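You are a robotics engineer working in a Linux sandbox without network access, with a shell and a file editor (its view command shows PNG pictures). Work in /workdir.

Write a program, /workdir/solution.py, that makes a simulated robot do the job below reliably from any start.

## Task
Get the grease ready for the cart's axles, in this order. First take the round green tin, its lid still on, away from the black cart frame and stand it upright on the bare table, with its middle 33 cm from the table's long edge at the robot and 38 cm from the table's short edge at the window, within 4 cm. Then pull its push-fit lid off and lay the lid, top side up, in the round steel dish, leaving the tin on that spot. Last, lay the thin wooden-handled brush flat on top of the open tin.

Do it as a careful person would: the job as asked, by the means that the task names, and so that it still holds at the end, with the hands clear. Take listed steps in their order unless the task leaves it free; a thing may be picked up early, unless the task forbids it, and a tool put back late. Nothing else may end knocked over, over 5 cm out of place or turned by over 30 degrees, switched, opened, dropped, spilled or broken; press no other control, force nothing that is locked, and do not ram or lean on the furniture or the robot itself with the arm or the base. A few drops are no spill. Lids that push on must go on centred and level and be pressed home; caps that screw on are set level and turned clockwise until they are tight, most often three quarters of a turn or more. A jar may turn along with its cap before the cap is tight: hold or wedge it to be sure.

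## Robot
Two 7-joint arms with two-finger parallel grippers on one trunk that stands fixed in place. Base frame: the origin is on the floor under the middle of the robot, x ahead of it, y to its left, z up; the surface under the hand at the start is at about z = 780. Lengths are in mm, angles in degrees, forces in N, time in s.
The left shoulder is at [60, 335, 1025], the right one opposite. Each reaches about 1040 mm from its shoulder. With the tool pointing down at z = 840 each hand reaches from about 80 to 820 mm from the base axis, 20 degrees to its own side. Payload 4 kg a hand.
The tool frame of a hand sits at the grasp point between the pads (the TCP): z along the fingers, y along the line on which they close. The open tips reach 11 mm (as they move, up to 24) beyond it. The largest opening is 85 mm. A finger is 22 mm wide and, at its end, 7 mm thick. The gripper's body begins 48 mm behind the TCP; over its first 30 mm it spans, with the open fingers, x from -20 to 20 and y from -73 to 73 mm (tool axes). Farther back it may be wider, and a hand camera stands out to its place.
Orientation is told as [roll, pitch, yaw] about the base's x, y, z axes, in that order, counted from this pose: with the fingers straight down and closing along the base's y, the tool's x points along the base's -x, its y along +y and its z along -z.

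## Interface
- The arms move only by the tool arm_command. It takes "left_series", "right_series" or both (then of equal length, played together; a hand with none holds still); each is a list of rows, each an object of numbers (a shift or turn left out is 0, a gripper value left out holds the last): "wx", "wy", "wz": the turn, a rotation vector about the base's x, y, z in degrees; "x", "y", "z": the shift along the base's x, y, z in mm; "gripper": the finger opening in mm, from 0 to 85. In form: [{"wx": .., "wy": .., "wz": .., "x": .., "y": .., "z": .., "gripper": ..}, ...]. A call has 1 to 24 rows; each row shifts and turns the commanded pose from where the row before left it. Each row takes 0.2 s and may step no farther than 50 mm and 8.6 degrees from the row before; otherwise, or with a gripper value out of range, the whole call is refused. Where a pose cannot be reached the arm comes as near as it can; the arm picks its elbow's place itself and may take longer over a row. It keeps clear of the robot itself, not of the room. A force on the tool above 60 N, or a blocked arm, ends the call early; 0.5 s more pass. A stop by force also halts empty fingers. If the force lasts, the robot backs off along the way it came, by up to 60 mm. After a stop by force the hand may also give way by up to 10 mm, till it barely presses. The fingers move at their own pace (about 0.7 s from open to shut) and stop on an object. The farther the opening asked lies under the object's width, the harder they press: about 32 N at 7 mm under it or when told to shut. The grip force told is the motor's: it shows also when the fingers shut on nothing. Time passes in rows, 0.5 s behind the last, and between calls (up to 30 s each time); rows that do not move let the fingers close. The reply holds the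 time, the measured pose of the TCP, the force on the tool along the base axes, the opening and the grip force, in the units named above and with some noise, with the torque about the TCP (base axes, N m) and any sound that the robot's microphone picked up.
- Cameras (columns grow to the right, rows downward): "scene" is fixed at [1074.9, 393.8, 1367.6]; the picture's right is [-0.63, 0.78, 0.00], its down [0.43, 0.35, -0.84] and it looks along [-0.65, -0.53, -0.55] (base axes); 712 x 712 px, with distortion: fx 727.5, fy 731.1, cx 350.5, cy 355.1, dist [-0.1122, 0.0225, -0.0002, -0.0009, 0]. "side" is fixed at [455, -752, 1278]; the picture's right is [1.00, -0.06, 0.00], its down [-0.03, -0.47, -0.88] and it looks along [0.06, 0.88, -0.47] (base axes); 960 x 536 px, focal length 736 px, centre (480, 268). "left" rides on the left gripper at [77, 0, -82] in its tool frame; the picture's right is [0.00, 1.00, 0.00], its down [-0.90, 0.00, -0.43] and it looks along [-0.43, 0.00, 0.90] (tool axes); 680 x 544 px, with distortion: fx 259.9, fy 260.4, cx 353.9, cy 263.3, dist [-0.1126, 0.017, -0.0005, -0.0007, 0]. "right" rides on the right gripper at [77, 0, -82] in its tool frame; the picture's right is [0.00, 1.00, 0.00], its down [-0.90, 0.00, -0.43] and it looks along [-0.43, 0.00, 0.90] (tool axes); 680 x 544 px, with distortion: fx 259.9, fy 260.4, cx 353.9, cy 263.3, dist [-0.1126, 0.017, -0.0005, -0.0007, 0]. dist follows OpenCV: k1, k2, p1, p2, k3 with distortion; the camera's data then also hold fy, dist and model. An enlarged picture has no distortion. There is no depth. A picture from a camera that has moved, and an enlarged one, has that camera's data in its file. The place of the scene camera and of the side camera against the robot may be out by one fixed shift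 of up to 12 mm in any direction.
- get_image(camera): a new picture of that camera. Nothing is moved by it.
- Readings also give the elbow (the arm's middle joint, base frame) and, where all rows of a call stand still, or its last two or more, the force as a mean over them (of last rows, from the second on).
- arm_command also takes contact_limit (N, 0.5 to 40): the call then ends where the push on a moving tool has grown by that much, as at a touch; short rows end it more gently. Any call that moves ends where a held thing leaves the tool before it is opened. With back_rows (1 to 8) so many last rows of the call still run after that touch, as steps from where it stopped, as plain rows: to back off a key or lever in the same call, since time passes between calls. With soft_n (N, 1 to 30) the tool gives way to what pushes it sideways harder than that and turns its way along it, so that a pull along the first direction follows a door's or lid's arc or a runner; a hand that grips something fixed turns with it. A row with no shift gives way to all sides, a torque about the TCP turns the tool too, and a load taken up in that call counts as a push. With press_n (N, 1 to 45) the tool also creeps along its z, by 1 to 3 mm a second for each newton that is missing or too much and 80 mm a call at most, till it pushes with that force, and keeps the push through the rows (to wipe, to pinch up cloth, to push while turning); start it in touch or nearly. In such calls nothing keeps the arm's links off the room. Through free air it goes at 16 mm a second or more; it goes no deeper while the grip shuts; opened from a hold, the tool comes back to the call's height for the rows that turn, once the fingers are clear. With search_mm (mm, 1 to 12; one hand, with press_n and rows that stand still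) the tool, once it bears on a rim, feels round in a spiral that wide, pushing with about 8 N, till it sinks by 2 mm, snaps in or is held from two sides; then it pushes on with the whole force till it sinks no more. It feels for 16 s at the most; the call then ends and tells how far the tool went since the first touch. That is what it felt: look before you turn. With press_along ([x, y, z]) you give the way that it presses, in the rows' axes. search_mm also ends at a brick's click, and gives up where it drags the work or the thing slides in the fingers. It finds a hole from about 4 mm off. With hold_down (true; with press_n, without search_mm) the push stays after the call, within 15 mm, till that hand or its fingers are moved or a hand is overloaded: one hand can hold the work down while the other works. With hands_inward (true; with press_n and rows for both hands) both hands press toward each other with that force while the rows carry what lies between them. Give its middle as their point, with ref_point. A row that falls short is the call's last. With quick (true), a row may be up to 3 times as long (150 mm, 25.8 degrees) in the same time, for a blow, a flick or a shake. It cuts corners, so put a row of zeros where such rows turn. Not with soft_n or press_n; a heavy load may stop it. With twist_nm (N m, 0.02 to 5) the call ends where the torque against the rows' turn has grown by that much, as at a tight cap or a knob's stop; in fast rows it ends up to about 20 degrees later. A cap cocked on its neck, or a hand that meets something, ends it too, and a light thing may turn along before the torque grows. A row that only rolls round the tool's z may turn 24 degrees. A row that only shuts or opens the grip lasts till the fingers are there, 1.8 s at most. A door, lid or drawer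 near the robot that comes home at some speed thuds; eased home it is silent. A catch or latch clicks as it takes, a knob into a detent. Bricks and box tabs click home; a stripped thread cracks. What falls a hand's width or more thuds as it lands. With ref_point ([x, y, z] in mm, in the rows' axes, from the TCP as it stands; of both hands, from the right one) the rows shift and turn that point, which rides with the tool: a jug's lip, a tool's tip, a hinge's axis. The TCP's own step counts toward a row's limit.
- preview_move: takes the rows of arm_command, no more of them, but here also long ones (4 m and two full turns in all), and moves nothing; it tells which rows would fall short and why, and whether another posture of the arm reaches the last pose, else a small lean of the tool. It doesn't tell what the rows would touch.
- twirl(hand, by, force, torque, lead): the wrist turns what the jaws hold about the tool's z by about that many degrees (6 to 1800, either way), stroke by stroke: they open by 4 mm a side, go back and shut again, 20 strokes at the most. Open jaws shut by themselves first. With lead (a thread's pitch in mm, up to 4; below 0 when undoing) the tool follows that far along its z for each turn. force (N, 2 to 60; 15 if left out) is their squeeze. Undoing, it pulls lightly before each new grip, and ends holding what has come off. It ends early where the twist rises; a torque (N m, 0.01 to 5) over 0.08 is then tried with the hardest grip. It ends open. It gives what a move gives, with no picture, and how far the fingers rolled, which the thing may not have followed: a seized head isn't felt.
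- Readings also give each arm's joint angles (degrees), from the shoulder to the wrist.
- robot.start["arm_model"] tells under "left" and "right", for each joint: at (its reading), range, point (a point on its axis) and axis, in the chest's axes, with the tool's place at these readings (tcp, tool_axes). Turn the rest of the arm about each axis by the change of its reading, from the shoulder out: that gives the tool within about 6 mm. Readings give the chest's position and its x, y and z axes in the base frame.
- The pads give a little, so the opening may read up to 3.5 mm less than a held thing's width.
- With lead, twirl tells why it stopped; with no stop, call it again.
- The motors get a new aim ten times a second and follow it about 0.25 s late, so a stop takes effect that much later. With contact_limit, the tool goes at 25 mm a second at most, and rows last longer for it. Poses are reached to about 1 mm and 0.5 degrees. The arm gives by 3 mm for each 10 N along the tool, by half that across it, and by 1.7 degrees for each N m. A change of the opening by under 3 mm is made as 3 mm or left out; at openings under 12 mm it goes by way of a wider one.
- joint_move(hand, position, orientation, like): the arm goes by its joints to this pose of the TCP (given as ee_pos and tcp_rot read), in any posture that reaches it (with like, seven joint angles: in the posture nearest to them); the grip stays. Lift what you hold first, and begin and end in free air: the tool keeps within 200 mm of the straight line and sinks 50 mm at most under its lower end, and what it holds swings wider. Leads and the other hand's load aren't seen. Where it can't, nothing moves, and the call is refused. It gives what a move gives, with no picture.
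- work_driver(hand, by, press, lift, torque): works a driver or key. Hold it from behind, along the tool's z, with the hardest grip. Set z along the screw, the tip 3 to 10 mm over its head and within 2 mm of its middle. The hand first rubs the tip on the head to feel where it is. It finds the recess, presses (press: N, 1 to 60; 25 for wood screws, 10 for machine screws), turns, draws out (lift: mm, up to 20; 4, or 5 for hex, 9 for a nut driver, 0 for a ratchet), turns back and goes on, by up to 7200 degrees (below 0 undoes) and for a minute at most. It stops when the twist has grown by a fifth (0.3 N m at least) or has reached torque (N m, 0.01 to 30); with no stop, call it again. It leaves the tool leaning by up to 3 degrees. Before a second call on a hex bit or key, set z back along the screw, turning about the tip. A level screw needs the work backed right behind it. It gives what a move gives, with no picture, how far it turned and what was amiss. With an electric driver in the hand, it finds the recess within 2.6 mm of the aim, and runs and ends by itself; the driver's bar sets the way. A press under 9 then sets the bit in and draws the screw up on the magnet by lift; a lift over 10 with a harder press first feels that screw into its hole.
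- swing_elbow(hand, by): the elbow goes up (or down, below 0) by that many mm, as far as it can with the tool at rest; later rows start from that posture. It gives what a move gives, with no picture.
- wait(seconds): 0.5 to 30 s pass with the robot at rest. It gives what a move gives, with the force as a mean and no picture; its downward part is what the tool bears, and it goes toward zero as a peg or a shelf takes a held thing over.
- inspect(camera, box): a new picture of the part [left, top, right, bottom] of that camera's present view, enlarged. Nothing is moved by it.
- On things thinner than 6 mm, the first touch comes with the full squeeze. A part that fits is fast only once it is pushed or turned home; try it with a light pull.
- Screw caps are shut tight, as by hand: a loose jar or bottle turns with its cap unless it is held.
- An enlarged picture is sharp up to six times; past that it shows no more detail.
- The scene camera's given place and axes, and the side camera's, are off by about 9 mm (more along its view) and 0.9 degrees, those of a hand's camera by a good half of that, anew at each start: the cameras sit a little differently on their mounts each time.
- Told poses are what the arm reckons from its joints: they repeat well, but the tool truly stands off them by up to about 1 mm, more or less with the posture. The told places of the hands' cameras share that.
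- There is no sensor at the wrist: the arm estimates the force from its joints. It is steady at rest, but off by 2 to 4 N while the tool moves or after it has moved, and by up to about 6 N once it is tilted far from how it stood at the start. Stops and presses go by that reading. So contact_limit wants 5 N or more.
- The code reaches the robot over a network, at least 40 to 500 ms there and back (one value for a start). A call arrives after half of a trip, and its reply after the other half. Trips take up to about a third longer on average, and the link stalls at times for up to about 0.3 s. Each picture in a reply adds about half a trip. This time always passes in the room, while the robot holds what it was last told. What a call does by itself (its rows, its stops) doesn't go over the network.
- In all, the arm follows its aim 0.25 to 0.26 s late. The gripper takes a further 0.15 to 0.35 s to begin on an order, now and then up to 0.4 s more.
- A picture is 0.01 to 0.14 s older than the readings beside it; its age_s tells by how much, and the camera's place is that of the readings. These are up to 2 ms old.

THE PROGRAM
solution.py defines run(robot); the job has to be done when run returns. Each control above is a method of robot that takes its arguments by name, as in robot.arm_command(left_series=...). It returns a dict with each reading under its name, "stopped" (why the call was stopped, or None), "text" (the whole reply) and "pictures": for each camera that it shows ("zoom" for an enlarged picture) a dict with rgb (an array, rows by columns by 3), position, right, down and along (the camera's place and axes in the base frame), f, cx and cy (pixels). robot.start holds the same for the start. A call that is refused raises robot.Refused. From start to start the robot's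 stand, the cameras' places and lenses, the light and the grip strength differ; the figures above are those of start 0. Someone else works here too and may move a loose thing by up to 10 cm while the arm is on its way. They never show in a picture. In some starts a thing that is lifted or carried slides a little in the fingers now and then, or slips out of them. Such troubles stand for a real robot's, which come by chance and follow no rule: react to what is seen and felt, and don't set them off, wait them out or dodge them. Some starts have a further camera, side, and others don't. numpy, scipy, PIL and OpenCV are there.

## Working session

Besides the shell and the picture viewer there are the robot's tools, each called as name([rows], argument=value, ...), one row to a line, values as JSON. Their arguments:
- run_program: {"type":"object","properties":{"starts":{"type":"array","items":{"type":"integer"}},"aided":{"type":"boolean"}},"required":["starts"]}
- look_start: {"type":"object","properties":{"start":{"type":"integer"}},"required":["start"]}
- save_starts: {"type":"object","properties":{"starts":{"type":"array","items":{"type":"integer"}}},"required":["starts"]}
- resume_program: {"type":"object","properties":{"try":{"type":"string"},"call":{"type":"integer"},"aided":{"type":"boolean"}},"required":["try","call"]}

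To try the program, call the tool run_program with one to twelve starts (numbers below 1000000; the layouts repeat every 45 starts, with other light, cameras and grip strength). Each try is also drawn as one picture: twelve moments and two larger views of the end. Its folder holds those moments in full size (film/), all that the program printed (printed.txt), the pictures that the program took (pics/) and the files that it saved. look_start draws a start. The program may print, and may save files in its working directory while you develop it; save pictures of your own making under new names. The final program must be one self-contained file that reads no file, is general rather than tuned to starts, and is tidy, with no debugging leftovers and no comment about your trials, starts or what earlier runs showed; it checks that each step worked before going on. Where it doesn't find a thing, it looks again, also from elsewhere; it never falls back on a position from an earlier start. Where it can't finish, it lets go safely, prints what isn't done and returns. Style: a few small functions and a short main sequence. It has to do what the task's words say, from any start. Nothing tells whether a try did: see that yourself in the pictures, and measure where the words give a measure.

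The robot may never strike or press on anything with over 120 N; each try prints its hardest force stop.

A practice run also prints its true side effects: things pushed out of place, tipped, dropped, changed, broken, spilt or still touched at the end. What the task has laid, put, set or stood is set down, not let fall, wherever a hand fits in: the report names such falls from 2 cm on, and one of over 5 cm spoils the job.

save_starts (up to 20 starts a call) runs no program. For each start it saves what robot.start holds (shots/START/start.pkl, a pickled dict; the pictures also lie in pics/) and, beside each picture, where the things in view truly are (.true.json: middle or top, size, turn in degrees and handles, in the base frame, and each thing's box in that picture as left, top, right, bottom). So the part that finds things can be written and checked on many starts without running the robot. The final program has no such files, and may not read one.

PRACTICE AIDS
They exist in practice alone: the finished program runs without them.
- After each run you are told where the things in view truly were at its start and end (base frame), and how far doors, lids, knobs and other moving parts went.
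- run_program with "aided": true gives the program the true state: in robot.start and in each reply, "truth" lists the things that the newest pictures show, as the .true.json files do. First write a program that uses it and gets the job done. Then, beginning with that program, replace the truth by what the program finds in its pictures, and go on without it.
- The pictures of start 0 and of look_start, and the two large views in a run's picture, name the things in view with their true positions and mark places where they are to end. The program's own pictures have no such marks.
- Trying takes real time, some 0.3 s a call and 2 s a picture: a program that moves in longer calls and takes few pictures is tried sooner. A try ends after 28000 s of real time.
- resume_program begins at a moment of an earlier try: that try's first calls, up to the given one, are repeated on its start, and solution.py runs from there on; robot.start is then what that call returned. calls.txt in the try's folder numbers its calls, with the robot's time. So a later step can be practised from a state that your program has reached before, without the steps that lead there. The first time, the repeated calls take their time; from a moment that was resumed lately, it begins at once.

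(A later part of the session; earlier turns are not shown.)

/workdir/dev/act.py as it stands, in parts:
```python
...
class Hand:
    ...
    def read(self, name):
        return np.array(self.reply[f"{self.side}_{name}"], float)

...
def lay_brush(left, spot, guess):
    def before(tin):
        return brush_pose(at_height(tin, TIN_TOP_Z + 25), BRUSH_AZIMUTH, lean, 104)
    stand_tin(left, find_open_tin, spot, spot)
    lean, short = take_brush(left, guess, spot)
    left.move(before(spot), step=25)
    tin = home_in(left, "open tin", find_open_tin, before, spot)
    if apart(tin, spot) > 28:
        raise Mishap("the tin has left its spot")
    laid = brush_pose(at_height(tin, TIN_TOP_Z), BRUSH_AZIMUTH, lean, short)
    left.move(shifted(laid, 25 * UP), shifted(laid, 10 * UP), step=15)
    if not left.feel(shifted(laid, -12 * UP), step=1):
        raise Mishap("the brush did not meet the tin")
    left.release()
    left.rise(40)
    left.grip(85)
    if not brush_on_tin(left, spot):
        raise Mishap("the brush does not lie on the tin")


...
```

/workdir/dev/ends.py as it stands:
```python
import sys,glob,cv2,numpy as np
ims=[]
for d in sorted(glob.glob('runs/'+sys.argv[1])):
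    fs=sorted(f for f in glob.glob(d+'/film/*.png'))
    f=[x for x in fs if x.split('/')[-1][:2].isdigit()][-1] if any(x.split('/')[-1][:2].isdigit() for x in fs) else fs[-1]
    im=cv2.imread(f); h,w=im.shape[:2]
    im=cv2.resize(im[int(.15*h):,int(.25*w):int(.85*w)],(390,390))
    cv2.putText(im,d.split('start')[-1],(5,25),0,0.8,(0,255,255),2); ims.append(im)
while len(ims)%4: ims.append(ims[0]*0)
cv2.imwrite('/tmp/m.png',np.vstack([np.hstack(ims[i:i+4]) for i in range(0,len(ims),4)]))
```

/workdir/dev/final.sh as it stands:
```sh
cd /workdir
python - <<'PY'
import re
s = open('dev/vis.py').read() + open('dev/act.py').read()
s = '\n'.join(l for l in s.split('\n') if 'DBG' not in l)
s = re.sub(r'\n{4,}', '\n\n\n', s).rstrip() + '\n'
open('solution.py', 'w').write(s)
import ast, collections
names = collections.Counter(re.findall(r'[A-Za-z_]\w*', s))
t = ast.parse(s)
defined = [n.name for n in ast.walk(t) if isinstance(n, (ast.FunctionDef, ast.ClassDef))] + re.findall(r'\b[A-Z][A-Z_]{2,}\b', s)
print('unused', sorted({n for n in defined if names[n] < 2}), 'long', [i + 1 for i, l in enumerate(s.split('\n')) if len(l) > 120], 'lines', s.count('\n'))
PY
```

```bash
cd /workdir && grep -E '^(99|10[0-9]|11[0-3]|14[3-9]) ' runs/032_start31001/log.txt | cut -c1-260
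```

```text
99 t189 L 3  [666.4 226.4 902.1] [ -0.1  44.8 113.3] F [-1.5  0.5  0.5] J [-40  58 -57  85   6  37  69] w 30.0 0.0
100 t191 L 6  [721.1  84.3 853.1] [  0.   14.8 113.1] F [-1.2 -0.1  0.7] J [  4  60 -30  50  17  63  42] w 30.0 0.0
101 t197 L 24 feel [721.5  84.7 805.5] [  0.   14.8 113.1] F [ 0.6 -0.7  1. ] J [  4  63 -29  52  17  57  42] w 30.0 0.2 stopped in row 24 (left hand): the force on the tool changed by as much as was asked; the 
102 t198 L 2  [721.4  84.5 806.4] [  0.   14.9 113.1] F [ 0.4 -1.2  0.4] J [  4  63 -29  52  17  57  42] w 30.0 0.1
103 t199 L 3  [721.5  84.5 806.6] [  0.   14.8 113.1] F [ 0.7 -1.3  0.4] J [  4  63 -29  52  17  58  42] w 14.1 32.3
104 t201 L 4  [721.2  84.9 861.2] [  0.   14.9 113.1] F [ 0.5 -1.  -0.6] J [  4  60 -30  49  16  64  42] w 14.1 33.1
105 t203 L 10  [623.5 285.7 866.4] [  0.3  14.8 109.8] F [ 0.6  0.  -1.5] J [-22  46 -35  81  14  52  59] w 14.1 32.9
106 t204 L 2  [624.3 285.4 866.4] [  0.3  14.8 109.8] F [ 0.3 -0.3 -1. ] J [-22  46 -35  81  14  52  59] w 14.1 33.0
107 get_image left tin [661.0, 189.0, 798.0] y89 t0 brush [604.0, 342.0, 871.0] y110 t161 tin lid [437.0, -84.0, 807.0] y86 t0 dish [440.0, -80.0, 809.0] y90 t0
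108 t208 L 13  [674.9 148.7 850.9] [  0.   15.2 109.8] F [ 0.7 -0.2  0.2] J [ -4  53 -31  67  15  55  48] w 14.1 33.1
109 t212 L 22 feel [676.1 148.4 832.6] [ -0.2  15.3 109.7] F [-1.  -0.6  5.5] J [ -4  55 -31  68  15  52  48] w 14.1 32.7
110 t213 L 2  [676.1 148.3 832.6] [ -0.2  15.3 109.7] F [-0.8 -0.8  5.5] J [ -4  55 -31  68  15  52  48] w 14.1 33.0
111 t216 L 8  [720.9  85.3 828.7] [  0.4  14.7 113.1] F [-0.5 -1.   1. ] J [  4  62 -29  50  16  61  42] w 14.1 32.7
112 t219 L 17 feel [721.   85.3 806.5] [  0.5  14.6 113.1] F [-0.8 -0.6  2.2] J [  4  63 -29  51  16  58  43] w 14.1 32.7 stopped in row 15 (left hand): the force on the tool changed by as much as was asked; the 
113 t221 L 3  [721.   85.2 806.5] [  0.5  14.6 113.1] F [-0.2 -0.9  1.6] J [  4  63 -29  51  16  58  43] w 34.0 0.1
143 get_image left tin [661.0, 189.0, 798.0] y89 t0 brush [603.0, 344.0, 866.0] y110 t165 tin lid [437.0, -84.0, 807.0] y86 t0 dish [440.0, -80.0, 809.0] y90 t0
144 t290 L 13  [676.2 146.7 850.7] [ -0.1  14.8 110.3] F [-0.6  0.3  0.7] J [-11  60 -53  66  37  60  34] w 14.1 32.4
145 t295 L 22 feel [677.  146.4 835.5] [ -0.1  14.8 110.3] F [0.  0.4 0.3] J [-11  61 -52  67  38  59  34] w 14.1 32.9 stopped in row 22 (left hand): the force on the tool changed by as much as was asked; the 
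146 t297 L 3  [677.  146.5 835.5] [ -0.1  14.8 110.3] F [-0.2  0.3 -0.3] J [-11  61 -52  67  38  59  34] w 34.0 0.1
147 t298 L 4  [676.9 146.4 875.2] [ -0.1  14.8 110.3] F [-1.5 -0.3 -0.3] J [-11  58 -53  65  36  63  35] w 34.0 0.1
148 t300 L 3  [676.9 146.4 875. ] [ -0.1  14.8 110.3] F [-1.4 -0.3 -0.3] J [-11  58 -53  65  36  63  35] w 85.1 0.1
149 t302 L 8  [632.  262.9 911.7] [  0.   45.2 109.8] F [-0.8 -1.8  0.7] J [-50  66 -74  88  26  45  58] w 85.1 0.0
```

```bash
cd /workdir && sed -i 's/left.feel(shifted(laid, -12 \* UP), step=1)/left.feel(shifted(laid, -16 * UP), step=1.1)/' dev/act.py && sh dev/final.sh && grep -n "laid, -16" solution.py && python3 -c "import ast;ast.parse(open('solution.py').read())" && grep -n -i -E "open\(|truth|DBG|imwrite|pickle" solution.py; cp solution.py dev/final_v4.py
```

```text
unused ['BORDER_CONSTANT', 'BORDER_REPLICATE', 'INTER_LINEAR', 'MORPH_CLOSE', 'TCP', 'TM_CCOEFF_NORMED', 'run'] long [] lines 880
835:    if not left.feel(shifted(laid, -16 * UP), step=1.1):
```

run_program(starts=[500003,511114,522225,533336,544447,555559,566660,577771,588882,599993,610006,621118])

```text
start 500003: the program ran to its end; ended at 153 s after 80 calls; force stops 0; side effects: none; picture: runs/033_start500003/film.png
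truly, at the start (base frame, mm): grease tin middle [572.0, -240.0, 844.0], turned 90.0 degrees; assembly table right end top [710.0, 190.0, 780.0], turned 90.0 degrees; grease brush middle [820.0, -70.0, 792.0], turned 90.0 degrees; grease tin lid middle [572.0, -240.0, 859.0], turned 90.0 degrees; wheel fitting sheet middle [515.0, 185.0, 780.0], its own corners [[633.0, 51.0, 780.0], [613.0, 334.0, 780.0], [397.0, 319.0, 780.0], [417.0, 36.0, 780.0]], 100% lying open; lock nut middle [612.0, -168.0, 849.0], turned 90.0 degrees; steel parts dish middle [490.0, -80.0, 809.0], turned 90.0 degrees; lock nut middle [433.0, -492.0, 849.0], turned 90.0 degrees
truly, at the end (base frame, mm): grease tin middle [712.0, 190.0, 798.0], turned 89.0 degrees; assembly table right end top [710.0, 190.0, 780.0], turned 90.0 degrees; grease brush middle [713.0, 192.0, 819.0], turned 111.0 degrees; lock nut middle [612.0, -168.0, 849.0], turned 90.0 degrees; instruction leaflet middle [666.0, -418.0, 797.0], its own corners [[730.0, -584.0, 790.0], [807.0, -311.0, 788.0], [601.0, -253.0, 806.0], [524.0, -526.0, 801.0]], 100% lying open; lock nut middle [433.0, -492.0, 849.0], turned 90.0 degrees; rear axle assembly middle [718.0, -422.0, 798.0], turned 80.0 degrees; tow handle middle [863.0, 450.0, 793.0], turned 90.0 degrees; wheel fitting sheet middle [515.0, 185.0, 780.0], its own corners [[633.0, 51.0, 780.0], [613.0, 334.0, 780.0], [397.0, 319.0, 780.0], [417.0, 36.0, 780.0]], 100% lying open; grease tin lid middle [491.0, -84.0, 807.0], turned 88.0 degrees; steel parts dish middle [490.0, -80.0, 809.0], turned 90.0 degrees; rubber mallet middle [1000.0, 295.0, 809.0], turned -177.0 degrees; cart chassis middle [823.0, -499.0, 857.0], turned 90.0 degrees; flattened carton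 middle [768.0, -615.0, 784.0], turned 90.0 degrees; left rear strut middle [924.0, 169.0, 785.0], turned 123.0 degrees

start 511114: the program ran to its end; ended at 160 s after 79 calls; force stops 0; side effects: none; picture: runs/033_start511114/film.png
truly, at the start (base frame, mm): grease tin middle [522.0, -240.0, 844.0], turned 90.0 degrees; assembly table right end top [660.0, 190.0, 780.0], turned 90.0 degrees; grease brush middle [770.0, -70.0, 792.0], turned 90.0 degrees; wheel fitting sheet middle [465.0, 185.0, 780.0], its own corners [[583.0, 51.0, 780.0], [563.0, 334.0, 780.0], [347.0, 319.0, 780.0], [367.0, 36.0, 780.0]], 100% lying open; grease tin lid middle [522.0, -240.0, 859.0], turned 90.0 degrees; lock nut middle [562.0, -168.0, 849.0], turned 90.0 degrees; steel parts dish middle [440.0, -80.0, 809.0], turned 90.0 degrees; lock nut middle [383.0, -492.0, 849.0], turned 90.0 degrees
truly, at the end (base frame, mm): grease tin middle [664.0, 191.0, 798.0], turned 90.0 degrees; assembly table right end top [660.0, 190.0, 780.0], turned 90.0 degrees; grease brush middle [663.0, 190.0, 819.0], turned 110.0 degrees; lock nut middle [562.0, -168.0, 849.0], turned 90.0 degrees; instruction leaflet middle [616.0, -418.0, 797.0], its own corners [[680.0, -584.0, 790.0], [757.0, -311.0, 788.0], [551.0, -253.0, 806.0], [474.0, -526.0, 801.0]], 100% lying open; rear axle assembly middle [668.0, -422.0, 798.0], turned 80.0 degrees; tow handle middle [813.0, 450.0, 793.0], turned 90.0 degrees; lock nut middle [383.0, -492.0, 849.0], turned 90.0 degrees; wheel fitting sheet middle [465.0, 185.0, 780.0], its own corners [[583.0, 51.0, 780.0], [563.0, 334.0, 780.0], [347.0, 319.0, 780.0], [367.0, 36.0, 780.0]], 100% lying open; grease tin lid middle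 [440.0, -82.0, 807.0], turned 85.0 degrees; steel parts dish middle [440.0, -80.0, 809.0], turned 90.0 degrees; rubber mallet middle [950.0, 295.0, 809.0], turned -177.0 degrees; cart chassis middle [773.0, -499.0, 857.0], turned 90.0 degrees; flattened carton middle [718.0, -615.0, 784.0], turned 90.0 degrees; left rear strut middle [874.0, 169.0, 785.0], turned 123.0 degrees

start 522225: the program ran to its end; ended at 297 s after 168 calls; force stops 0; side effects: none; picture: runs/033_start522225/film.png
truly, at the start (base frame, mm): grease tin middle [523.0, -289.0, 844.0], turned 90.0 degrees; assembly table right end top [660.0, 140.0, 780.0], turned 90.0 degrees; grease brush middle [770.0, -119.0, 792.0], turned 90.0 degrees; grease tin lid middle [523.0, -289.0, 859.0], turned 90.0 degrees; lock nut middle [563.0, -218.0, 849.0], turned 90.0 degrees; wheel fitting sheet middle [465.0, 135.0, 780.0], its own corners [[583.0, 1.0, 780.0], [563.0, 284.0, 780.0], [347.0, 269.0, 780.0], [367.0, -14.0, 780.0]], 100% lying open; steel parts dish middle [440.0, -130.0, 809.0], turned 90.0 degrees; lock nut middle [383.0, -542.0, 849.0], turned 90.0 degrees; instruction leaflet middle [616.0, -468.0, 797.0], its own corners [[681.0, -634.0, 790.0], [757.0, -361.0, 788.0], [551.0, -302.0, 806.0], [475.0, -576.0, 801.0]], 100% lying open; rear axle assembly middle [668.0, -471.0, 798.0], turned 80.0 degrees
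truly, at the end (base frame, mm): grease tin middle [662.0, 143.0, 798.0], turned 87.0 degrees; assembly table right end top [660.0, 140.0, 780.0], turned 90.0 degrees; grease brush middle [663.0, 141.0, 819.0], turned 110.0 degrees; lock nut middle [563.0, -218.0, 849.0], turned 90.0 degrees; tow handle middle [812.0, 400.0, 793.0], turned 90.0 degrees; instruction leaflet middle [616.0, -468.0, 797.0], its own corners [[681.0, -634.0, 790.0], [757.0, -361.0, 788.0], [551.0, -302.0, 806.0], [475.0, -576.0, 801.0]], 100% lying open; rear axle assembly middle [668.0, -471.0, 798.0], turned 80.0 degrees; steel parts dish middle [440.0, -130.0, 809.0], turned 90.0 degrees; lock nut middle [383.0, -542.0, 849.0], turned 90.0 degrees; grease tin lid middle [439.0, -109.0, 807.0], turned -162.0 degrees; wheel fitting sheet middle [462.0, 159.0, 780.0], its own corners [[592.0, 37.0, 780.0], [545.0, 317.0, 780.0], [332.0, 281.0, 780.0], [379.0, 1.0, 780.0]], 100% lying open; rubber mallet middle [950.0, 245.0, 809.0], turned -177.0 degrees; cart chassis middle [773.0, -549.0, 857.0], turned 90.0 degrees; flattened carton middle [718.0, -665.0, 784.0], turned 90.0 degrees; left rear strut middle [874.0, 119.0, 785.0], turned 123.0 degrees
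Trying again: the left arm stopped in row 12 (left hand): the held thing left the tool; the commanded pose is now the measured one
Trying again: the left arm stopped in row 3 (left hand): the held thing left the tool; the commanded pose is now the measured one
Trying again: the lid was not caught: the fingers stopped at 56 mm
Trying again: the left arm stopped in row 5 (left hand): the held thing left the tool; the commanded pose is now the measured one

start 533336: the program ran to its end; ended at 184 s after 91 calls; force stops 0; side effects: none; picture: runs/033_start533336/film.png
truly, at the start (base frame, mm): grease tin middle [523.0, -239.0, 844.0], turned 90.0 degrees; assembly table right end top [660.0, 190.0, 780.0], turned 90.0 degrees; grease brush middle [770.0, -69.0, 792.0], turned 90.0 degrees; grease tin lid middle [523.0, -239.0, 859.0], turned 90.0 degrees; lock nut middle [563.0, -168.0, 849.0], turned 90.0 degrees; steel parts dish middle [440.0, -80.0, 809.0], turned 90.0 degrees; lock nut middle [383.0, -492.0, 849.0], turned 90.0 degrees; wheel fitting sheet middle [465.0, 185.0, 780.0], its own corners [[583.0, 51.0, 780.0], [563.0, 334.0, 780.0], [347.0, 319.0, 780.0], [367.0, 36.0, 780.0]], 100% lying open; instruction leaflet middle [616.0, -418.0, 797.0], its own corners [[681.0, -584.0, 790.0], [757.0, -311.0, 788.0], [551.0, -252.0, 806.0], [475.0, -526.0, 801.0]], 100% lying open; rear axle assembly middle [668.0, -421.0, 798.0], turned 80.0 degrees
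truly, at the end (base frame, mm): grease tin middle [660.0, 189.0, 798.0], turned 88.0 degrees; assembly table right end top [660.0, 190.0, 780.0], turned 90.0 degrees; grease brush middle [660.0, 189.0, 819.0], turned 111.0 degrees; lock nut middle [563.0, -168.0, 849.0], turned 90.0 degrees; instruction leaflet middle [616.0, -418.0, 797.0], its own corners [[681.0, -584.0, 790.0], [757.0, -311.0, 788.0], [551.0, -252.0, 806.0], [475.0, -526.0, 801.0]], 100% lying open; rear axle assembly middle [668.0, -421.0, 798.0], turned 80.0 degrees; tow handle middle [812.0, 450.0, 793.0], turned 90.0 degrees; lock nut middle [383.0, -492.0, 849.0], turned 90.0 degrees; wheel fitting sheet middle [465.0, 185.0, 780.0], its own corners [[583.0, 51.0, 780.0], [563.0, 334.0, 780.0], [347.0, 319.0, 780.0], [367.0, 36.0, 780.0]], 100% lying open; grease tin lid middle [440.0, -82.0, 807.0], turned 87.0 degrees; steel parts dish middle [440.0, -80.0, 809.0], turned 90.0 degrees; rubber mallet middle [950.0, 295.0, 809.0], turned -177.0 degrees; cart chassis middle [773.0, -499.0, 857.0], turned 90.0 degrees; flattened carton middle [718.0, -615.0, 784.0], turned 90.0 degrees; left rear strut middle [874.0, 169.0, 785.0], turned 123.0 degrees

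start 544447: the program ran to its end; ended at 168 s after 81 calls; force stops 0; side effects: none; picture: runs/033_start544447/film.png
truly, at the start (base frame, mm): grease tin middle [522.0, -240.0, 844.0], turned 90.0 degrees; assembly table right end top [660.0, 190.0, 780.0], turned 90.0 degrees; grease brush middle [770.0, -70.0, 792.0], turned 90.0 degrees; grease tin lid middle [522.0, -240.0, 859.0], turned 90.0 degrees; wheel fitting sheet middle [465.0, 185.0, 780.0], its own corners [[583.0, 51.0, 780.0], [563.0, 334.0, 780.0], [347.0, 319.0, 780.0], [367.0, 36.0, 780.0]], 100% lying open; lock nut middle [562.0, -168.0, 849.0], turned 90.0 degrees; steel parts dish middle [440.0, -80.0, 809.0], turned 90.0 degrees; lock nut middle [383.0, -492.0, 849.0], turned 90.0 degrees; instruction leaflet middle [616.0, -418.0, 797.0], its own corners [[680.0, -584.0, 790.0], [757.0, -311.0, 788.0], [551.0, -253.0, 806.0], [474.0, -526.0, 801.0]], 100% lying open
truly, at the end (base frame, mm): grease tin middle [661.0, 189.0, 798.0], turned 89.0 degrees; assembly table right end top [660.0, 190.0, 780.0], turned 90.0 degrees; grease brush middle [662.0, 189.0, 819.0], turned 111.0 degrees; lock nut middle [562.0, -168.0, 849.0], turned 90.0 degrees; instruction leaflet middle [616.0, -418.0, 797.0], its own corners [[680.0, -584.0, 790.0], [757.0, -311.0, 788.0], [551.0, -253.0, 806.0], [474.0, -526.0, 801.0]], 100% lying open; rear axle assembly middle [668.0, -422.0, 798.0], turned 80.0 degrees; tow handle middle [813.0, 450.0, 793.0], turned 90.0 degrees; lock nut middle [383.0, -492.0, 849.0], turned 90.0 degrees; wheel fitting sheet middle [465.0, 185.0, 780.0], its own corners [[583.0, 51.0, 780.0], [563.0, 334.0, 780.0], [347.0, 319.0, 780.0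], [367.0, 36.0, 780.0]], 100% lying open; grease tin lid middle [439.0, -84.0, 807.0], turned 87.0 degrees; steel parts dish middle [440.0, -80.0, 809.0], turned 90.0 degrees; rubber mallet middle [950.0, 295.0, 809.0], turned -177.0 degrees; cart chassis middle [773.0, -499.0, 857.0], turned 90.0 degrees; flattened carton middle [718.0, -615.0, 784.0], turned 90.0 degrees; left rear strut middle [874.0, 169.0, 785.0], turned 123.0 degrees

start 555559: the program ran to its end; ended at 154 s after 78 calls; force stops 0; side effects: none; picture: runs/033_start555559/film.png
truly, at the start (base frame, mm): grease tin middle [523.0, -239.0, 844.0], turned 90.0 degrees; assembly table right end top [660.0, 190.0, 780.0], turned 90.0 degrees; grease brush middle [770.0, -69.0, 792.0], turned 90.0 degrees; grease tin lid middle [523.0, -239.0, 859.0], turned 90.0 degrees; lock nut middle [563.0, -168.0, 849.0], turned 90.0 degrees; wheel fitting sheet middle [465.0, 185.0, 780.0], its own corners [[583.0, 51.0, 780.0], [563.0, 334.0, 780.0], [347.0, 319.0, 780.0], [367.0, 36.0, 780.0]], 100% lying open; lock nut middle [383.0, -492.0, 849.0], turned 90.0 degrees; steel parts dish middle [440.0, -80.0, 809.0], turned 90.0 degrees; instruction leaflet middle [616.0, -418.0, 797.0], its own corners [[681.0, -584.0, 790.0], [757.0, -311.0, 788.0], [551.0, -252.0, 806.0], [475.0, -526.0, 801.0]], 100% lying open; rear axle assembly middle [668.0, -421.0, 798.0], turned 80.0 degrees; tow handle middle [812.0, 450.0, 793.0], turned 90.0 degrees; rubber mallet middle [950.0, 295.0, 809.0], turned -177.0 degrees
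truly, at the end (base frame, mm): grease tin middle [657.0, 195.0, 798.0], turned 89.0 degrees; assembly table right end top [660.0, 190.0, 780.0], turned 90.0 degrees; grease brush middle [658.0, 193.0, 819.0], turned 110.0 degrees; lock nut middle [563.0, -168.0, 849.0], turned 90.0 degrees; instruction leaflet middle [616.0, -418.0, 797.0], its own corners [[681.0, -584.0, 790.0], [757.0, -311.0, 788.0], [551.0, -252.0, 806.0], [475.0, -526.0, 801.0]], 100% lying open; rear axle assembly middle [668.0, -421.0, 798.0], turned 80.0 degrees; tow handle middle [812.0, 450.0, 793.0], turned 90.0 degrees; lock nut middle [383.0, -492.0, 849.0], turned 90.0 degrees; wheel fitting sheet middle [465.0, 185.0, 780.0], its own corners [[583.0, 51.0, 780.0], [563.0, 334.0, 780.0], [347.0, 319.0, 780.0], [367.0, 36.0, 780.0]], 100% lying open; grease tin lid middle [444.0, -80.0, 807.0], turned 85.0 degrees; steel parts dish middle [440.0, -80.0, 809.0], turned 90.0 degrees; rubber mallet middle [950.0, 295.0, 809.0], turned -177.0 degrees; cart chassis middle [773.0, -499.0, 857.0], turned 90.0 degrees; flattened carton middle [718.0, -615.0, 784.0], turned 90.0 degrees; left rear strut middle [874.0, 169.0, 785.0], turned 123.0 degrees

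start 566660: the program ran to its end; ended at 177 s after 90 calls; force stops 0; side effects: none; picture: runs/033_start566660/film.png
truly, at the start (base frame, mm): grease tin middle [523.0, -289.0, 844.0], turned 90.0 degrees; assembly table right end top [660.0, 140.0, 780.0], turned 90.0 degrees; grease brush middle [770.0, -119.0, 792.0], turned 90.0 degrees; grease tin lid middle [523.0, -289.0, 859.0], turned 90.0 degrees; lock nut middle [563.0, -218.0, 849.0], turned 90.0 degrees; wheel fitting sheet middle [465.0, 135.0, 780.0], its own corners [[583.0, 1.0, 780.0], [563.0, 284.0, 780.0], [347.0, 269.0, 780.0], [367.0, -14.0, 780.0]], 100% lying open; steel parts dish middle [440.0, -130.0, 809.0], turned 90.0 degrees; lock nut middle [383.0, -542.0, 849.0], turned 90.0 degrees; instruction leaflet middle [616.0, -468.0, 797.0], its own corners [[681.0, -634.0, 790.0], [757.0, -361.0, 788.0], [551.0, -302.0, 806.0], [475.0, -576.0, 801.0]], 100% lying open; rear axle assembly middle [668.0, -471.0, 798.0], turned 80.0 degrees
truly, at the end (base frame, mm): grease tin middle [660.0, 141.0, 798.0], turned 89.0 degrees; assembly table right end top [660.0, 140.0, 780.0], turned 90.0 degrees; grease brush middle [660.0, 141.0, 819.0], turned 110.0 degrees; lock nut middle [563.0, -218.0, 849.0], turned 90.0 degrees; tow handle middle [812.0, 400.0, 793.0], turned 90.0 degrees; instruction leaflet middle [616.0, -468.0, 797.0], its own corners [[681.0, -634.0, 790.0], [757.0, -361.0, 788.0], [551.0, -302.0, 806.0], [475.0, -576.0, 801.0]], 100% lying open; rear axle assembly middle [668.0, -471.0, 798.0], turned 80.0 degrees; grease tin lid middle [434.0, -148.0, 807.0], turned 67.0 degrees; steel parts dish middle [440.0, -130.0, 809.0], turned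 90.0 degrees; lock nut middle [383.0, -542.0, 849.0], turned 90.0 degrees; wheel fitting sheet middle [465.0, 135.0, 780.0], its own corners [[583.0, 1.0, 780.0], [563.0, 284.0, 780.0], [347.0, 269.0, 780.0], [367.0, -14.0, 780.0]], 100% lying open; rubber mallet middle [950.0, 245.0, 809.0], turned -177.0 degrees; cart chassis middle [773.0, -549.0, 857.0], turned 90.0 degrees; flattened carton middle [718.0, -665.0, 784.0], turned 90.0 degrees; left rear strut middle [874.0, 119.0, 785.0], turned 123.0 degrees
Trying again: the left arm stopped in row 17 (left hand): the held thing left the tool; the commanded pose is now the measured one

start 577771: the program ran to its end; ended at 163 s after 79 calls; force stops 0; side effects: none; picture: runs/033_start577771/film.png
truly, at the start (base frame, mm): grease tin middle [472.0, -240.0, 844.0], turned 90.0 degrees; assembly table right end top [610.0, 190.0, 780.0], turned 90.0 degrees; grease brush middle [720.0, -70.0, 792.0], turned 90.0 degrees; grease tin lid middle [472.0, -240.0, 859.0], turned 90.0 degrees; lock nut middle [512.0, -168.0, 849.0], turned 90.0 degrees; wheel fitting sheet middle [415.0, 185.0, 780.0], its own corners [[533.0, 51.0, 780.0], [513.0, 334.0, 780.0], [297.0, 319.0, 780.0], [317.0, 36.0, 780.0]], 100% lying open; steel parts dish middle [390.0, -80.0, 809.0], turned 90.0 degrees; lock nut middle [333.0, -492.0, 849.0], turned 90.0 degrees; instruction leaflet middle [566.0, -418.0, 797.0], its own corners [[630.0, -584.0, 790.0], [707.0, -311.0, 788.0], [501.0, -253.0, 806.0], [424.0, -526.0, 801.0]], 100% lying open; rear axle assembly middle [618.0, -422.0, 798.0], turned 80.0 degrees
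truly, at the end (base frame, mm): grease tin middle [616.0, 189.0, 798.0], turned 89.0 degrees; assembly table right end top [610.0, 190.0, 780.0], turned 90.0 degrees; grease brush middle [615.0, 190.0, 819.0], turned 110.0 degrees; instruction leaflet middle [566.0, -418.0, 797.0], its own corners [[630.0, -584.0, 790.0], [707.0, -311.0, 788.0], [501.0, -253.0, 806.0], [424.0, -526.0, 801.0]], 100% lying open; lock nut middle [512.0, -168.0, 849.0], turned 90.0 degrees; rear axle assembly middle [618.0, -422.0, 798.0], turned 80.0 degrees; tow handle middle [763.0, 450.0, 793.0], turned 90.0 degrees; rubber mallet middle [900.0, 295.0, 809.0], turned -177.0 degrees; cart chassis middle [723.0, -499.0, 857.0], turned 90.0 degrees; wheel fitting sheet middle [415.0, 185.0, 780.0], its own corners [[533.0, 51.0, 780.0], [513.0, 334.0, 780.0], [297.0, 319.0, 780.0], [317.0, 36.0, 780.0]], 100% lying open; grease tin lid middle [390.0, -83.0, 807.0], turned 87.0 degrees; steel parts dish middle [390.0, -80.0, 809.0], turned 90.0 degrees; left rear strut middle [824.0, 169.0, 785.0], turned 123.0 degrees; flattened carton middle [668.0, -615.0, 784.0], turned 90.0 degrees; tie bar middle [904.0, -597.0, 904.0], turned to 0.0 degrees (shut 0.0, open 30.0); right rear strut middle [845.0, 83.0, 785.0], turned -122.0 degrees
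truly, parts that move: tie bar turns from 0 (shut) to 30 (open) degrees: 0 at the start, 0 to 0 on the way, 0 at the end

start 588882: the program ran to its end; ended at 158 s after 86 calls; force stops 0; side effects: none; picture: runs/033_start588882/film.png
truly, at the start (base frame, mm): grease tin middle [522.0, -190.0, 844.0], turned 90.0 degrees; assembly table right end top [660.0, 240.0, 780.0], turned 90.0 degrees; grease brush middle [770.0, -20.0, 792.0], turned 90.0 degrees; grease tin lid middle [522.0, -190.0, 859.0], turned 90.0 degrees; lock nut middle [562.0, -118.0, 849.0], turned 90.0 degrees; steel parts dish middle [440.0, -30.0, 809.0], turned 90.0 degrees; instruction leaflet middle [616.0, -368.0, 797.0], its own corners [[680.0, -534.0, 790.0], [757.0, -261.0, 788.0], [551.0, -203.0, 806.0], [474.0, -476.0, 801.0]], 100% lying open; lock nut middle [383.0, -442.0, 849.0], turned 90.0 degrees; wheel fitting sheet middle [465.0, 235.0, 780.0], its own corners [[583.0, 101.0, 780.0], [563.0, 384.0, 780.0], [347.0, 369.0, 780.0], [367.0, 86.0, 780.0]], 100% lying open; rear axle assembly middle [668.0, -372.0, 798.0], turned 80.0 degrees
truly, at the end (base frame, mm): grease tin middle [661.0, 240.0, 798.0], turned 90.0 degrees; assembly table right end top [660.0, 240.0, 780.0], turned 90.0 degrees; grease brush middle [660.0, 238.0, 819.0], turned 109.0 degrees; instruction leaflet middle [616.0, -368.0, 797.0], its own corners [[680.0, -534.0, 790.0], [757.0, -261.0, 788.0], [551.0, -203.0, 806.0], [474.0, -476.0, 801.0]], 100% lying open; rear axle assembly middle [668.0, -372.0, 798.0], turned 80.0 degrees; lock nut middle [383.0, -442.0, 849.0], turned 90.0 degrees; lock nut middle [562.0, -118.0, 849.0], turned 90.0 degrees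; tow handle middle [813.0, 500.0, 793.0], turned 90.0 degrees; wheel fitting sheet middle [465.0, 235.0, 780.0], its own corners [[583.0, 101.0, 780.0], [563.0, 384.0, 780.0], [347.0, 369.0, 780.0], [367.0, 86.0, 780.0]], 100% lying open; cart chassis middle [773.0, -449.0, 857.0], turned 90.0 degrees; rubber mallet middle [950.0, 345.0, 809.0], turned -177.0 degrees; flattened carton middle [718.0, -565.0, 784.0], turned 90.0 degrees; grease tin lid middle [437.0, -34.0, 807.0], turned 89.0 degrees; steel parts dish middle [440.0, -30.0, 809.0], turned 90.0 degrees; left rear strut middle [874.0, 219.0, 785.0], turned 123.0 degrees; right rear strut middle [895.0, 133.0, 785.0], turned -122.0 degrees

start 599993: the program ran to its end; ended at 188 s after 100 calls; force stops 0; side effects: none; picture: runs/033_start599993/film.png
truly, at the start (base frame, mm): grease tin middle [572.0, -240.0, 844.0], turned 90.0 degrees; assembly table right end top [710.0, 190.0, 780.0], turned 90.0 degrees; grease brush middle [820.0, -70.0, 792.0], turned 90.0 degrees; grease tin lid middle [572.0, -240.0, 859.0], turned 90.0 degrees; wheel fitting sheet middle [515.0, 185.0, 780.0], its own corners [[633.0, 51.0, 780.0], [613.0, 334.0, 780.0], [397.0, 319.0, 780.0], [417.0, 36.0, 780.0]], 100% lying open; lock nut middle [612.0, -168.0, 849.0], turned 90.0 degrees; steel parts dish middle [490.0, -80.0, 809.0], turned 90.0 degrees; lock nut middle [433.0, -492.0, 849.0], turned 90.0 degrees
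truly, at the end (base frame, mm): grease tin middle [710.0, 194.0, 798.0], turned 91.0 degrees; assembly table right end top [710.0, 190.0, 780.0], turned 90.0 degrees; grease brush middle [710.0, 196.0, 819.0], turned 110.0 degrees; lock nut middle [612.0, -168.0, 849.0], turned 90.0 degrees; instruction leaflet middle [666.0, -418.0, 797.0], its own corners [[730.0, -584.0, 790.0], [807.0, -311.0, 788.0], [601.0, -253.0, 806.0], [524.0, -526.0, 801.0]], 100% lying open; lock nut middle [433.0, -492.0, 849.0], turned 90.0 degrees; rear axle assembly middle [718.0, -422.0, 798.0], turned 80.0 degrees; tow handle middle [863.0, 450.0, 793.0], turned 90.0 degrees; wheel fitting sheet middle [515.0, 185.0, 780.0], its own corners [[633.0, 51.0, 780.0], [613.0, 334.0, 780.0], [397.0, 319.0, 780.0], [417.0, 36.0, 780.0]], 100% lying open; grease tin lid middle [493.0, -85.0, 807.0], turned 86.0 degrees; steel parts dish middle [490.0, -80.0, 809.0], turned 90.0 degrees; rubber mallet middle [1000.0, 295.0, 809.0], turned -177.0 degrees; cart chassis middle [823.0, -499.0, 857.0], turned 90.0 degrees; flattened carton middle [768.0, -615.0, 784.0], turned 90.0 degrees; left rear strut middle [924.0, 169.0, 785.0], turned 123.0 degrees
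Trying again: the right arm stopped in row 5 (right hand): the held thing left the tool; the commanded pose is now the measured one

start 610006: the program ran to its end; ended at 183 s after 79 calls; force stops 0; side effects: none; picture: runs/033_start610006/film.png
truly, at the start (base frame, mm): grease tin middle [473.0, -240.0, 844.0], turned 90.0 degrees; assembly table right end top [610.0, 190.0, 780.0], turned 90.0 degrees; grease brush middle [720.0, -69.0, 792.0], turned 90.0 degrees; grease tin lid middle [473.0, -240.0, 859.0], turned 90.0 degrees; lock nut middle [513.0, -168.0, 849.0], turned 90.0 degrees; instruction leaflet middle [566.0, -418.0, 797.0], its own corners [[631.0, -584.0, 790.0], [707.0, -311.0, 788.0], [501.0, -253.0, 806.0], [425.0, -526.0, 801.0]], 100% lying open; lock nut middle [333.0, -492.0, 849.0], turned 90.0 degrees; rear axle assembly middle [618.0, -421.0, 798.0], turned 80.0 degrees; wheel fitting sheet middle [415.0, 185.0, 780.0], its own corners [[533.0, 51.0, 780.0], [513.0, 334.0, 780.0], [297.0, 319.0, 780.0], [317.0, 36.0, 780.0]], 100% lying open; steel parts dish middle [390.0, -80.0, 809.0], turned 90.0 degrees
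truly, at the end (base frame, mm): grease tin middle [613.0, 188.0, 798.0], turned 89.0 degrees; assembly table right end top [610.0, 190.0, 780.0], turned 90.0 degrees; grease brush middle [611.0, 189.0, 819.0], turned 109.0 degrees; instruction leaflet middle [566.0, -418.0, 797.0], its own corners [[631.0, -584.0, 790.0], [707.0, -311.0, 788.0], [501.0, -253.0, 806.0], [425.0, -526.0, 801.0]], 100% lying open; lock nut middle [513.0, -168.0, 849.0], turned 90.0 degrees; rear axle assembly middle [618.0, -421.0, 798.0], turned 80.0 degrees; tow handle middle [762.0, 450.0, 793.0], turned 90.0 degrees; rubber mallet middle [900.0, 295.0, 809.0], turned -177.0 degrees; lock nut middle [333.0, -492.0, 849.0], turned 90.0 degrees; cart chassis middle [723.0, -499.0, 857.0], turned 90.0 degrees; wheel fitting sheet middle [415.0, 185.0, 780.0], its own corners [[533.0, 51.0, 780.0], [513.0, 334.0, 780.0], [297.0, 319.0, 780.0], [317.0, 36.0, 780.0]], 100% lying open; grease tin lid middle [390.0, -80.0, 807.0], turned 87.0 degrees; steel parts dish middle [390.0, -80.0, 809.0], turned 90.0 degrees; left rear strut middle [824.0, 169.0, 785.0], turned 123.0 degrees; flattened carton middle [668.0, -615.0, 784.0], turned 90.0 degrees; right rear strut middle [845.0, 84.0, 785.0], turned -122.0 degrees
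truly, parts that move: tie bar turns from 0 (shut) to 30 (open) degrees: 0 at the start, 0 to 0 on the way, 0 at the end

start 621118: the program ran to its end; ended at 158 s after 80 calls; force stops 0; side effects: none; picture: runs/033_start621118/film.png
truly, at the start (base frame, mm): grease tin middle [573.0, -239.0, 844.0], turned 90.0 degrees; assembly table right end top [710.0, 190.0, 780.0], turned 90.0 degrees; grease brush middle [820.0, -69.0, 792.0], turned 90.0 degrees; grease tin lid middle [573.0, -239.0, 859.0], turned 90.0 degrees; lock nut middle [613.0, -168.0, 849.0], turned 90.0 degrees; wheel fitting sheet middle [515.0, 185.0, 780.0], its own corners [[633.0, 51.0, 780.0], [613.0, 334.0, 780.0], [397.0, 319.0, 780.0], [417.0, 36.0, 780.0]], 100% lying open; lock nut middle [433.0, -492.0, 849.0], turned 90.0 degrees; steel parts dish middle [490.0, -80.0, 809.0], turned 90.0 degrees; instruction leaflet middle [666.0, -418.0, 797.0], its own corners [[731.0, -584.0, 790.0], [807.0, -311.0, 788.0], [601.0, -252.0, 806.0], [525.0, -526.0, 801.0]], 100% lying open; rear axle assembly middle [718.0, -421.0, 798.0], turned 80.0 degrees
truly, at the end (base frame, mm): grease tin middle [710.0, 190.0, 798.0], turned 88.0 degrees; assembly table right end top [710.0, 190.0, 780.0], turned 90.0 degrees; grease brush middle [710.0, 191.0, 819.0], turned 111.0 degrees; lock nut middle [613.0, -168.0, 849.0], turned 90.0 degrees; instruction leaflet middle [666.0, -418.0, 797.0], its own corners [[731.0, -584.0, 790.0], [807.0, -311.0, 788.0], [601.0, -252.0, 806.0], [525.0, -526.0, 801.0]], 100% lying open; rear axle assembly middle [718.0, -421.0, 798.0], turned 80.0 degrees; tow handle middle [862.0, 450.0, 793.0], turned 90.0 degrees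; wheel fitting sheet middle [515.0, 185.0, 780.0], its own corners [[633.0, 51.0, 780.0], [613.0, 334.0, 780.0], [397.0, 319.0, 780.0], [417.0, 36.0, 780.0]], 100% lying open; grease tin lid middle [491.0, -82.0, 807.0], turned 88.0 degrees; steel parts dish middle [490.0, -80.0, 809.0], turned 90.0 degrees; rubber mallet middle [1000.0, 295.0, 809.0], turned -177.0 degrees; cart chassis middle [823.0, -499.0, 857.0], turned 90.0 degrees; flattened carton middle [768.0, -615.0, 784.0], turned 90.0 degrees; left rear strut middle [924.0, 169.0, 785.0], turned 123.0 degrees
```

```bash
cd /workdir && python3 dev/ends.py '033_*'; ls runs/033_start522225 runs/033_start522225/pics | head -100; cat runs/033_start522225/printed.txt; cut -c1-200 runs/033_start522225/calls.txt | sed -n 40,135p
```

```text
runs/033_start522225:
calls.txt
film
film.png
pics
printed.txt
solution.py

runs/033_start522225/pics:
000_left.json
000_left.png
000_right.json
000_right.png
000_scene.json
000_scene.png
000_side.json
000_side.png
002_left.json
002_left.png
005_left.json
005_left.png
007_left.json
007_left.png
010_left.json
010_left.png
014_right.json
014_right.png
017_right.json
017_right.png
019_right.json
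019_right.png
022_right.json
022_right.png
026_right.json
026_right.png
036_right.json
036_right.png
038_right.json
038_right.png
042_right.json
042_right.png
080_left.json
080_left.png
082_left.json
082_left.png
085_left.json
085_left.png
087_left.json
087_left.png
088_left.json
088_left.png
108_left.json
108_left.png
111_left.json
111_left.png
113_left.json
113_left.png
115_left.json
115_left.png
116_left.json
116_left.png
135_left.json
135_left.png
138_left.json
138_left.png
140_left.json
140_left.png
142_left.json
142_left.png
143_left.json
143_left.png
151_left.json
151_left.png
166_left.json
166_left.png
168_left.json
168_left.png
171_left.json
171_left.png
173_left.json
173_left.png
175_left.json
175_left.png
176_left.json
176_left.png
179_left.json
179_left.png
181_left.json
181_left.png
191_left.json
191_left.png
199_left.json
199_left.png
Trying again: the left arm stopped in row 12 (left hand): the held thing left the tool; the commanded pose is now the measured one
Trying again: the left arm stopped in row 3 (left hand): the held thing left the tool; the commanded pose is now the measured one
Trying again: the lid was not caught: the fingers stopped at 56 mm
Trying again: the left arm stopped in row 5 (left hand): the held thing left the tool; the commanded pose is now the measured one
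40 75.3 s arm_command
41 76.1 s arm_command
42 76.9 s arm_command
43 77.7 s arm_command
44 79.2 s arm_command
45 80.2 s arm_command
46 82.9 s arm_command
47 84.1 s arm_command
48 85.7 s arm_command
49 87.2 s arm_command
50 91.6 s arm_command
51 94.4 s arm_command
52 95.3 s arm_command
53 97.1 s arm_command
54 98.7 s arm_command
55 100.1 s arm_command
56 103.9 s arm_command
57 104.8 s arm_command
58 106.0 s arm_command
59 107.6 s arm_command
60 108.8 s arm_command
61 110.0 s arm_command
62 113.2 s arm_command
63 113.3 s get_image
64 115.0 s arm_command
65 115.1 s get_image
66 118.0 s arm_command
67 118.0 s get_image
68 119.5 s arm_command
69 119.6 s get_image
70 120.1 s get_image
71 123.2 s arm_command
72 128.7 s arm_command
73 129.6 s arm_command
74 131.2 s arm_command
75 132.6 s arm_command
76 133.6 s arm_command
77 135.2 s arm_command
78 137.2 s arm_command
79 138.7 s arm_command
80 142.3 s arm_command
81 143.3 s arm_command
82 144.5 s arm_command
83 146.1 s arm_command
84 147.2 s arm_command
85 148.4 s arm_command
86 151.6 s arm_command
87 151.7 s get_image
88 153.4 s arm_command
89 153.5 s get_image
90 156.6 s arm_command
91 156.7 s get_image
92 158.1 s arm_command
93 158.2 s get_image
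94 158.7 s get_image
95 161.8 s arm_command
96 167.4 s arm_command
97 168.4 s arm_command
98 170.3 s arm_command
99 171.3 s arm_command
100 172.9 s arm_command
101 175.1 s arm_command
102 176.6 s arm_command
103 180.2 s arm_command
104 181.2 s arm_command
105 182.4 s arm_command
106 183.9 s arm_command
107 185.1 s arm_command
108 186.3 s arm_command
109 189.5 s arm_command
110 189.6 s get_image
111 191.3 s arm_command
112 191.4 s get_image
113 194.3 s arm_command
114 194.4 s get_image
115 195.8 s arm_command
116 195.9 s get_image
117 196.4 s get_image
118 199.4 s arm_command
119 205.0 s arm_command
120 205.9 s arm_command
121 207.5 s arm_command
122 208.9 s arm_command
123 211.7 s arm_command
124 211.8 s get_image
125 213.2 s arm_command
126 214.2 s arm_command
127 216.0 s arm_command
128 217.6 s arm_command
129 219.2 s arm_command
130 223.6 s arm_command
131 224.5 s arm_command
132 225.7 s arm_command
133 227.3 s arm_command
134 228.5 s arm_command
135 229.6 s arm_command
```

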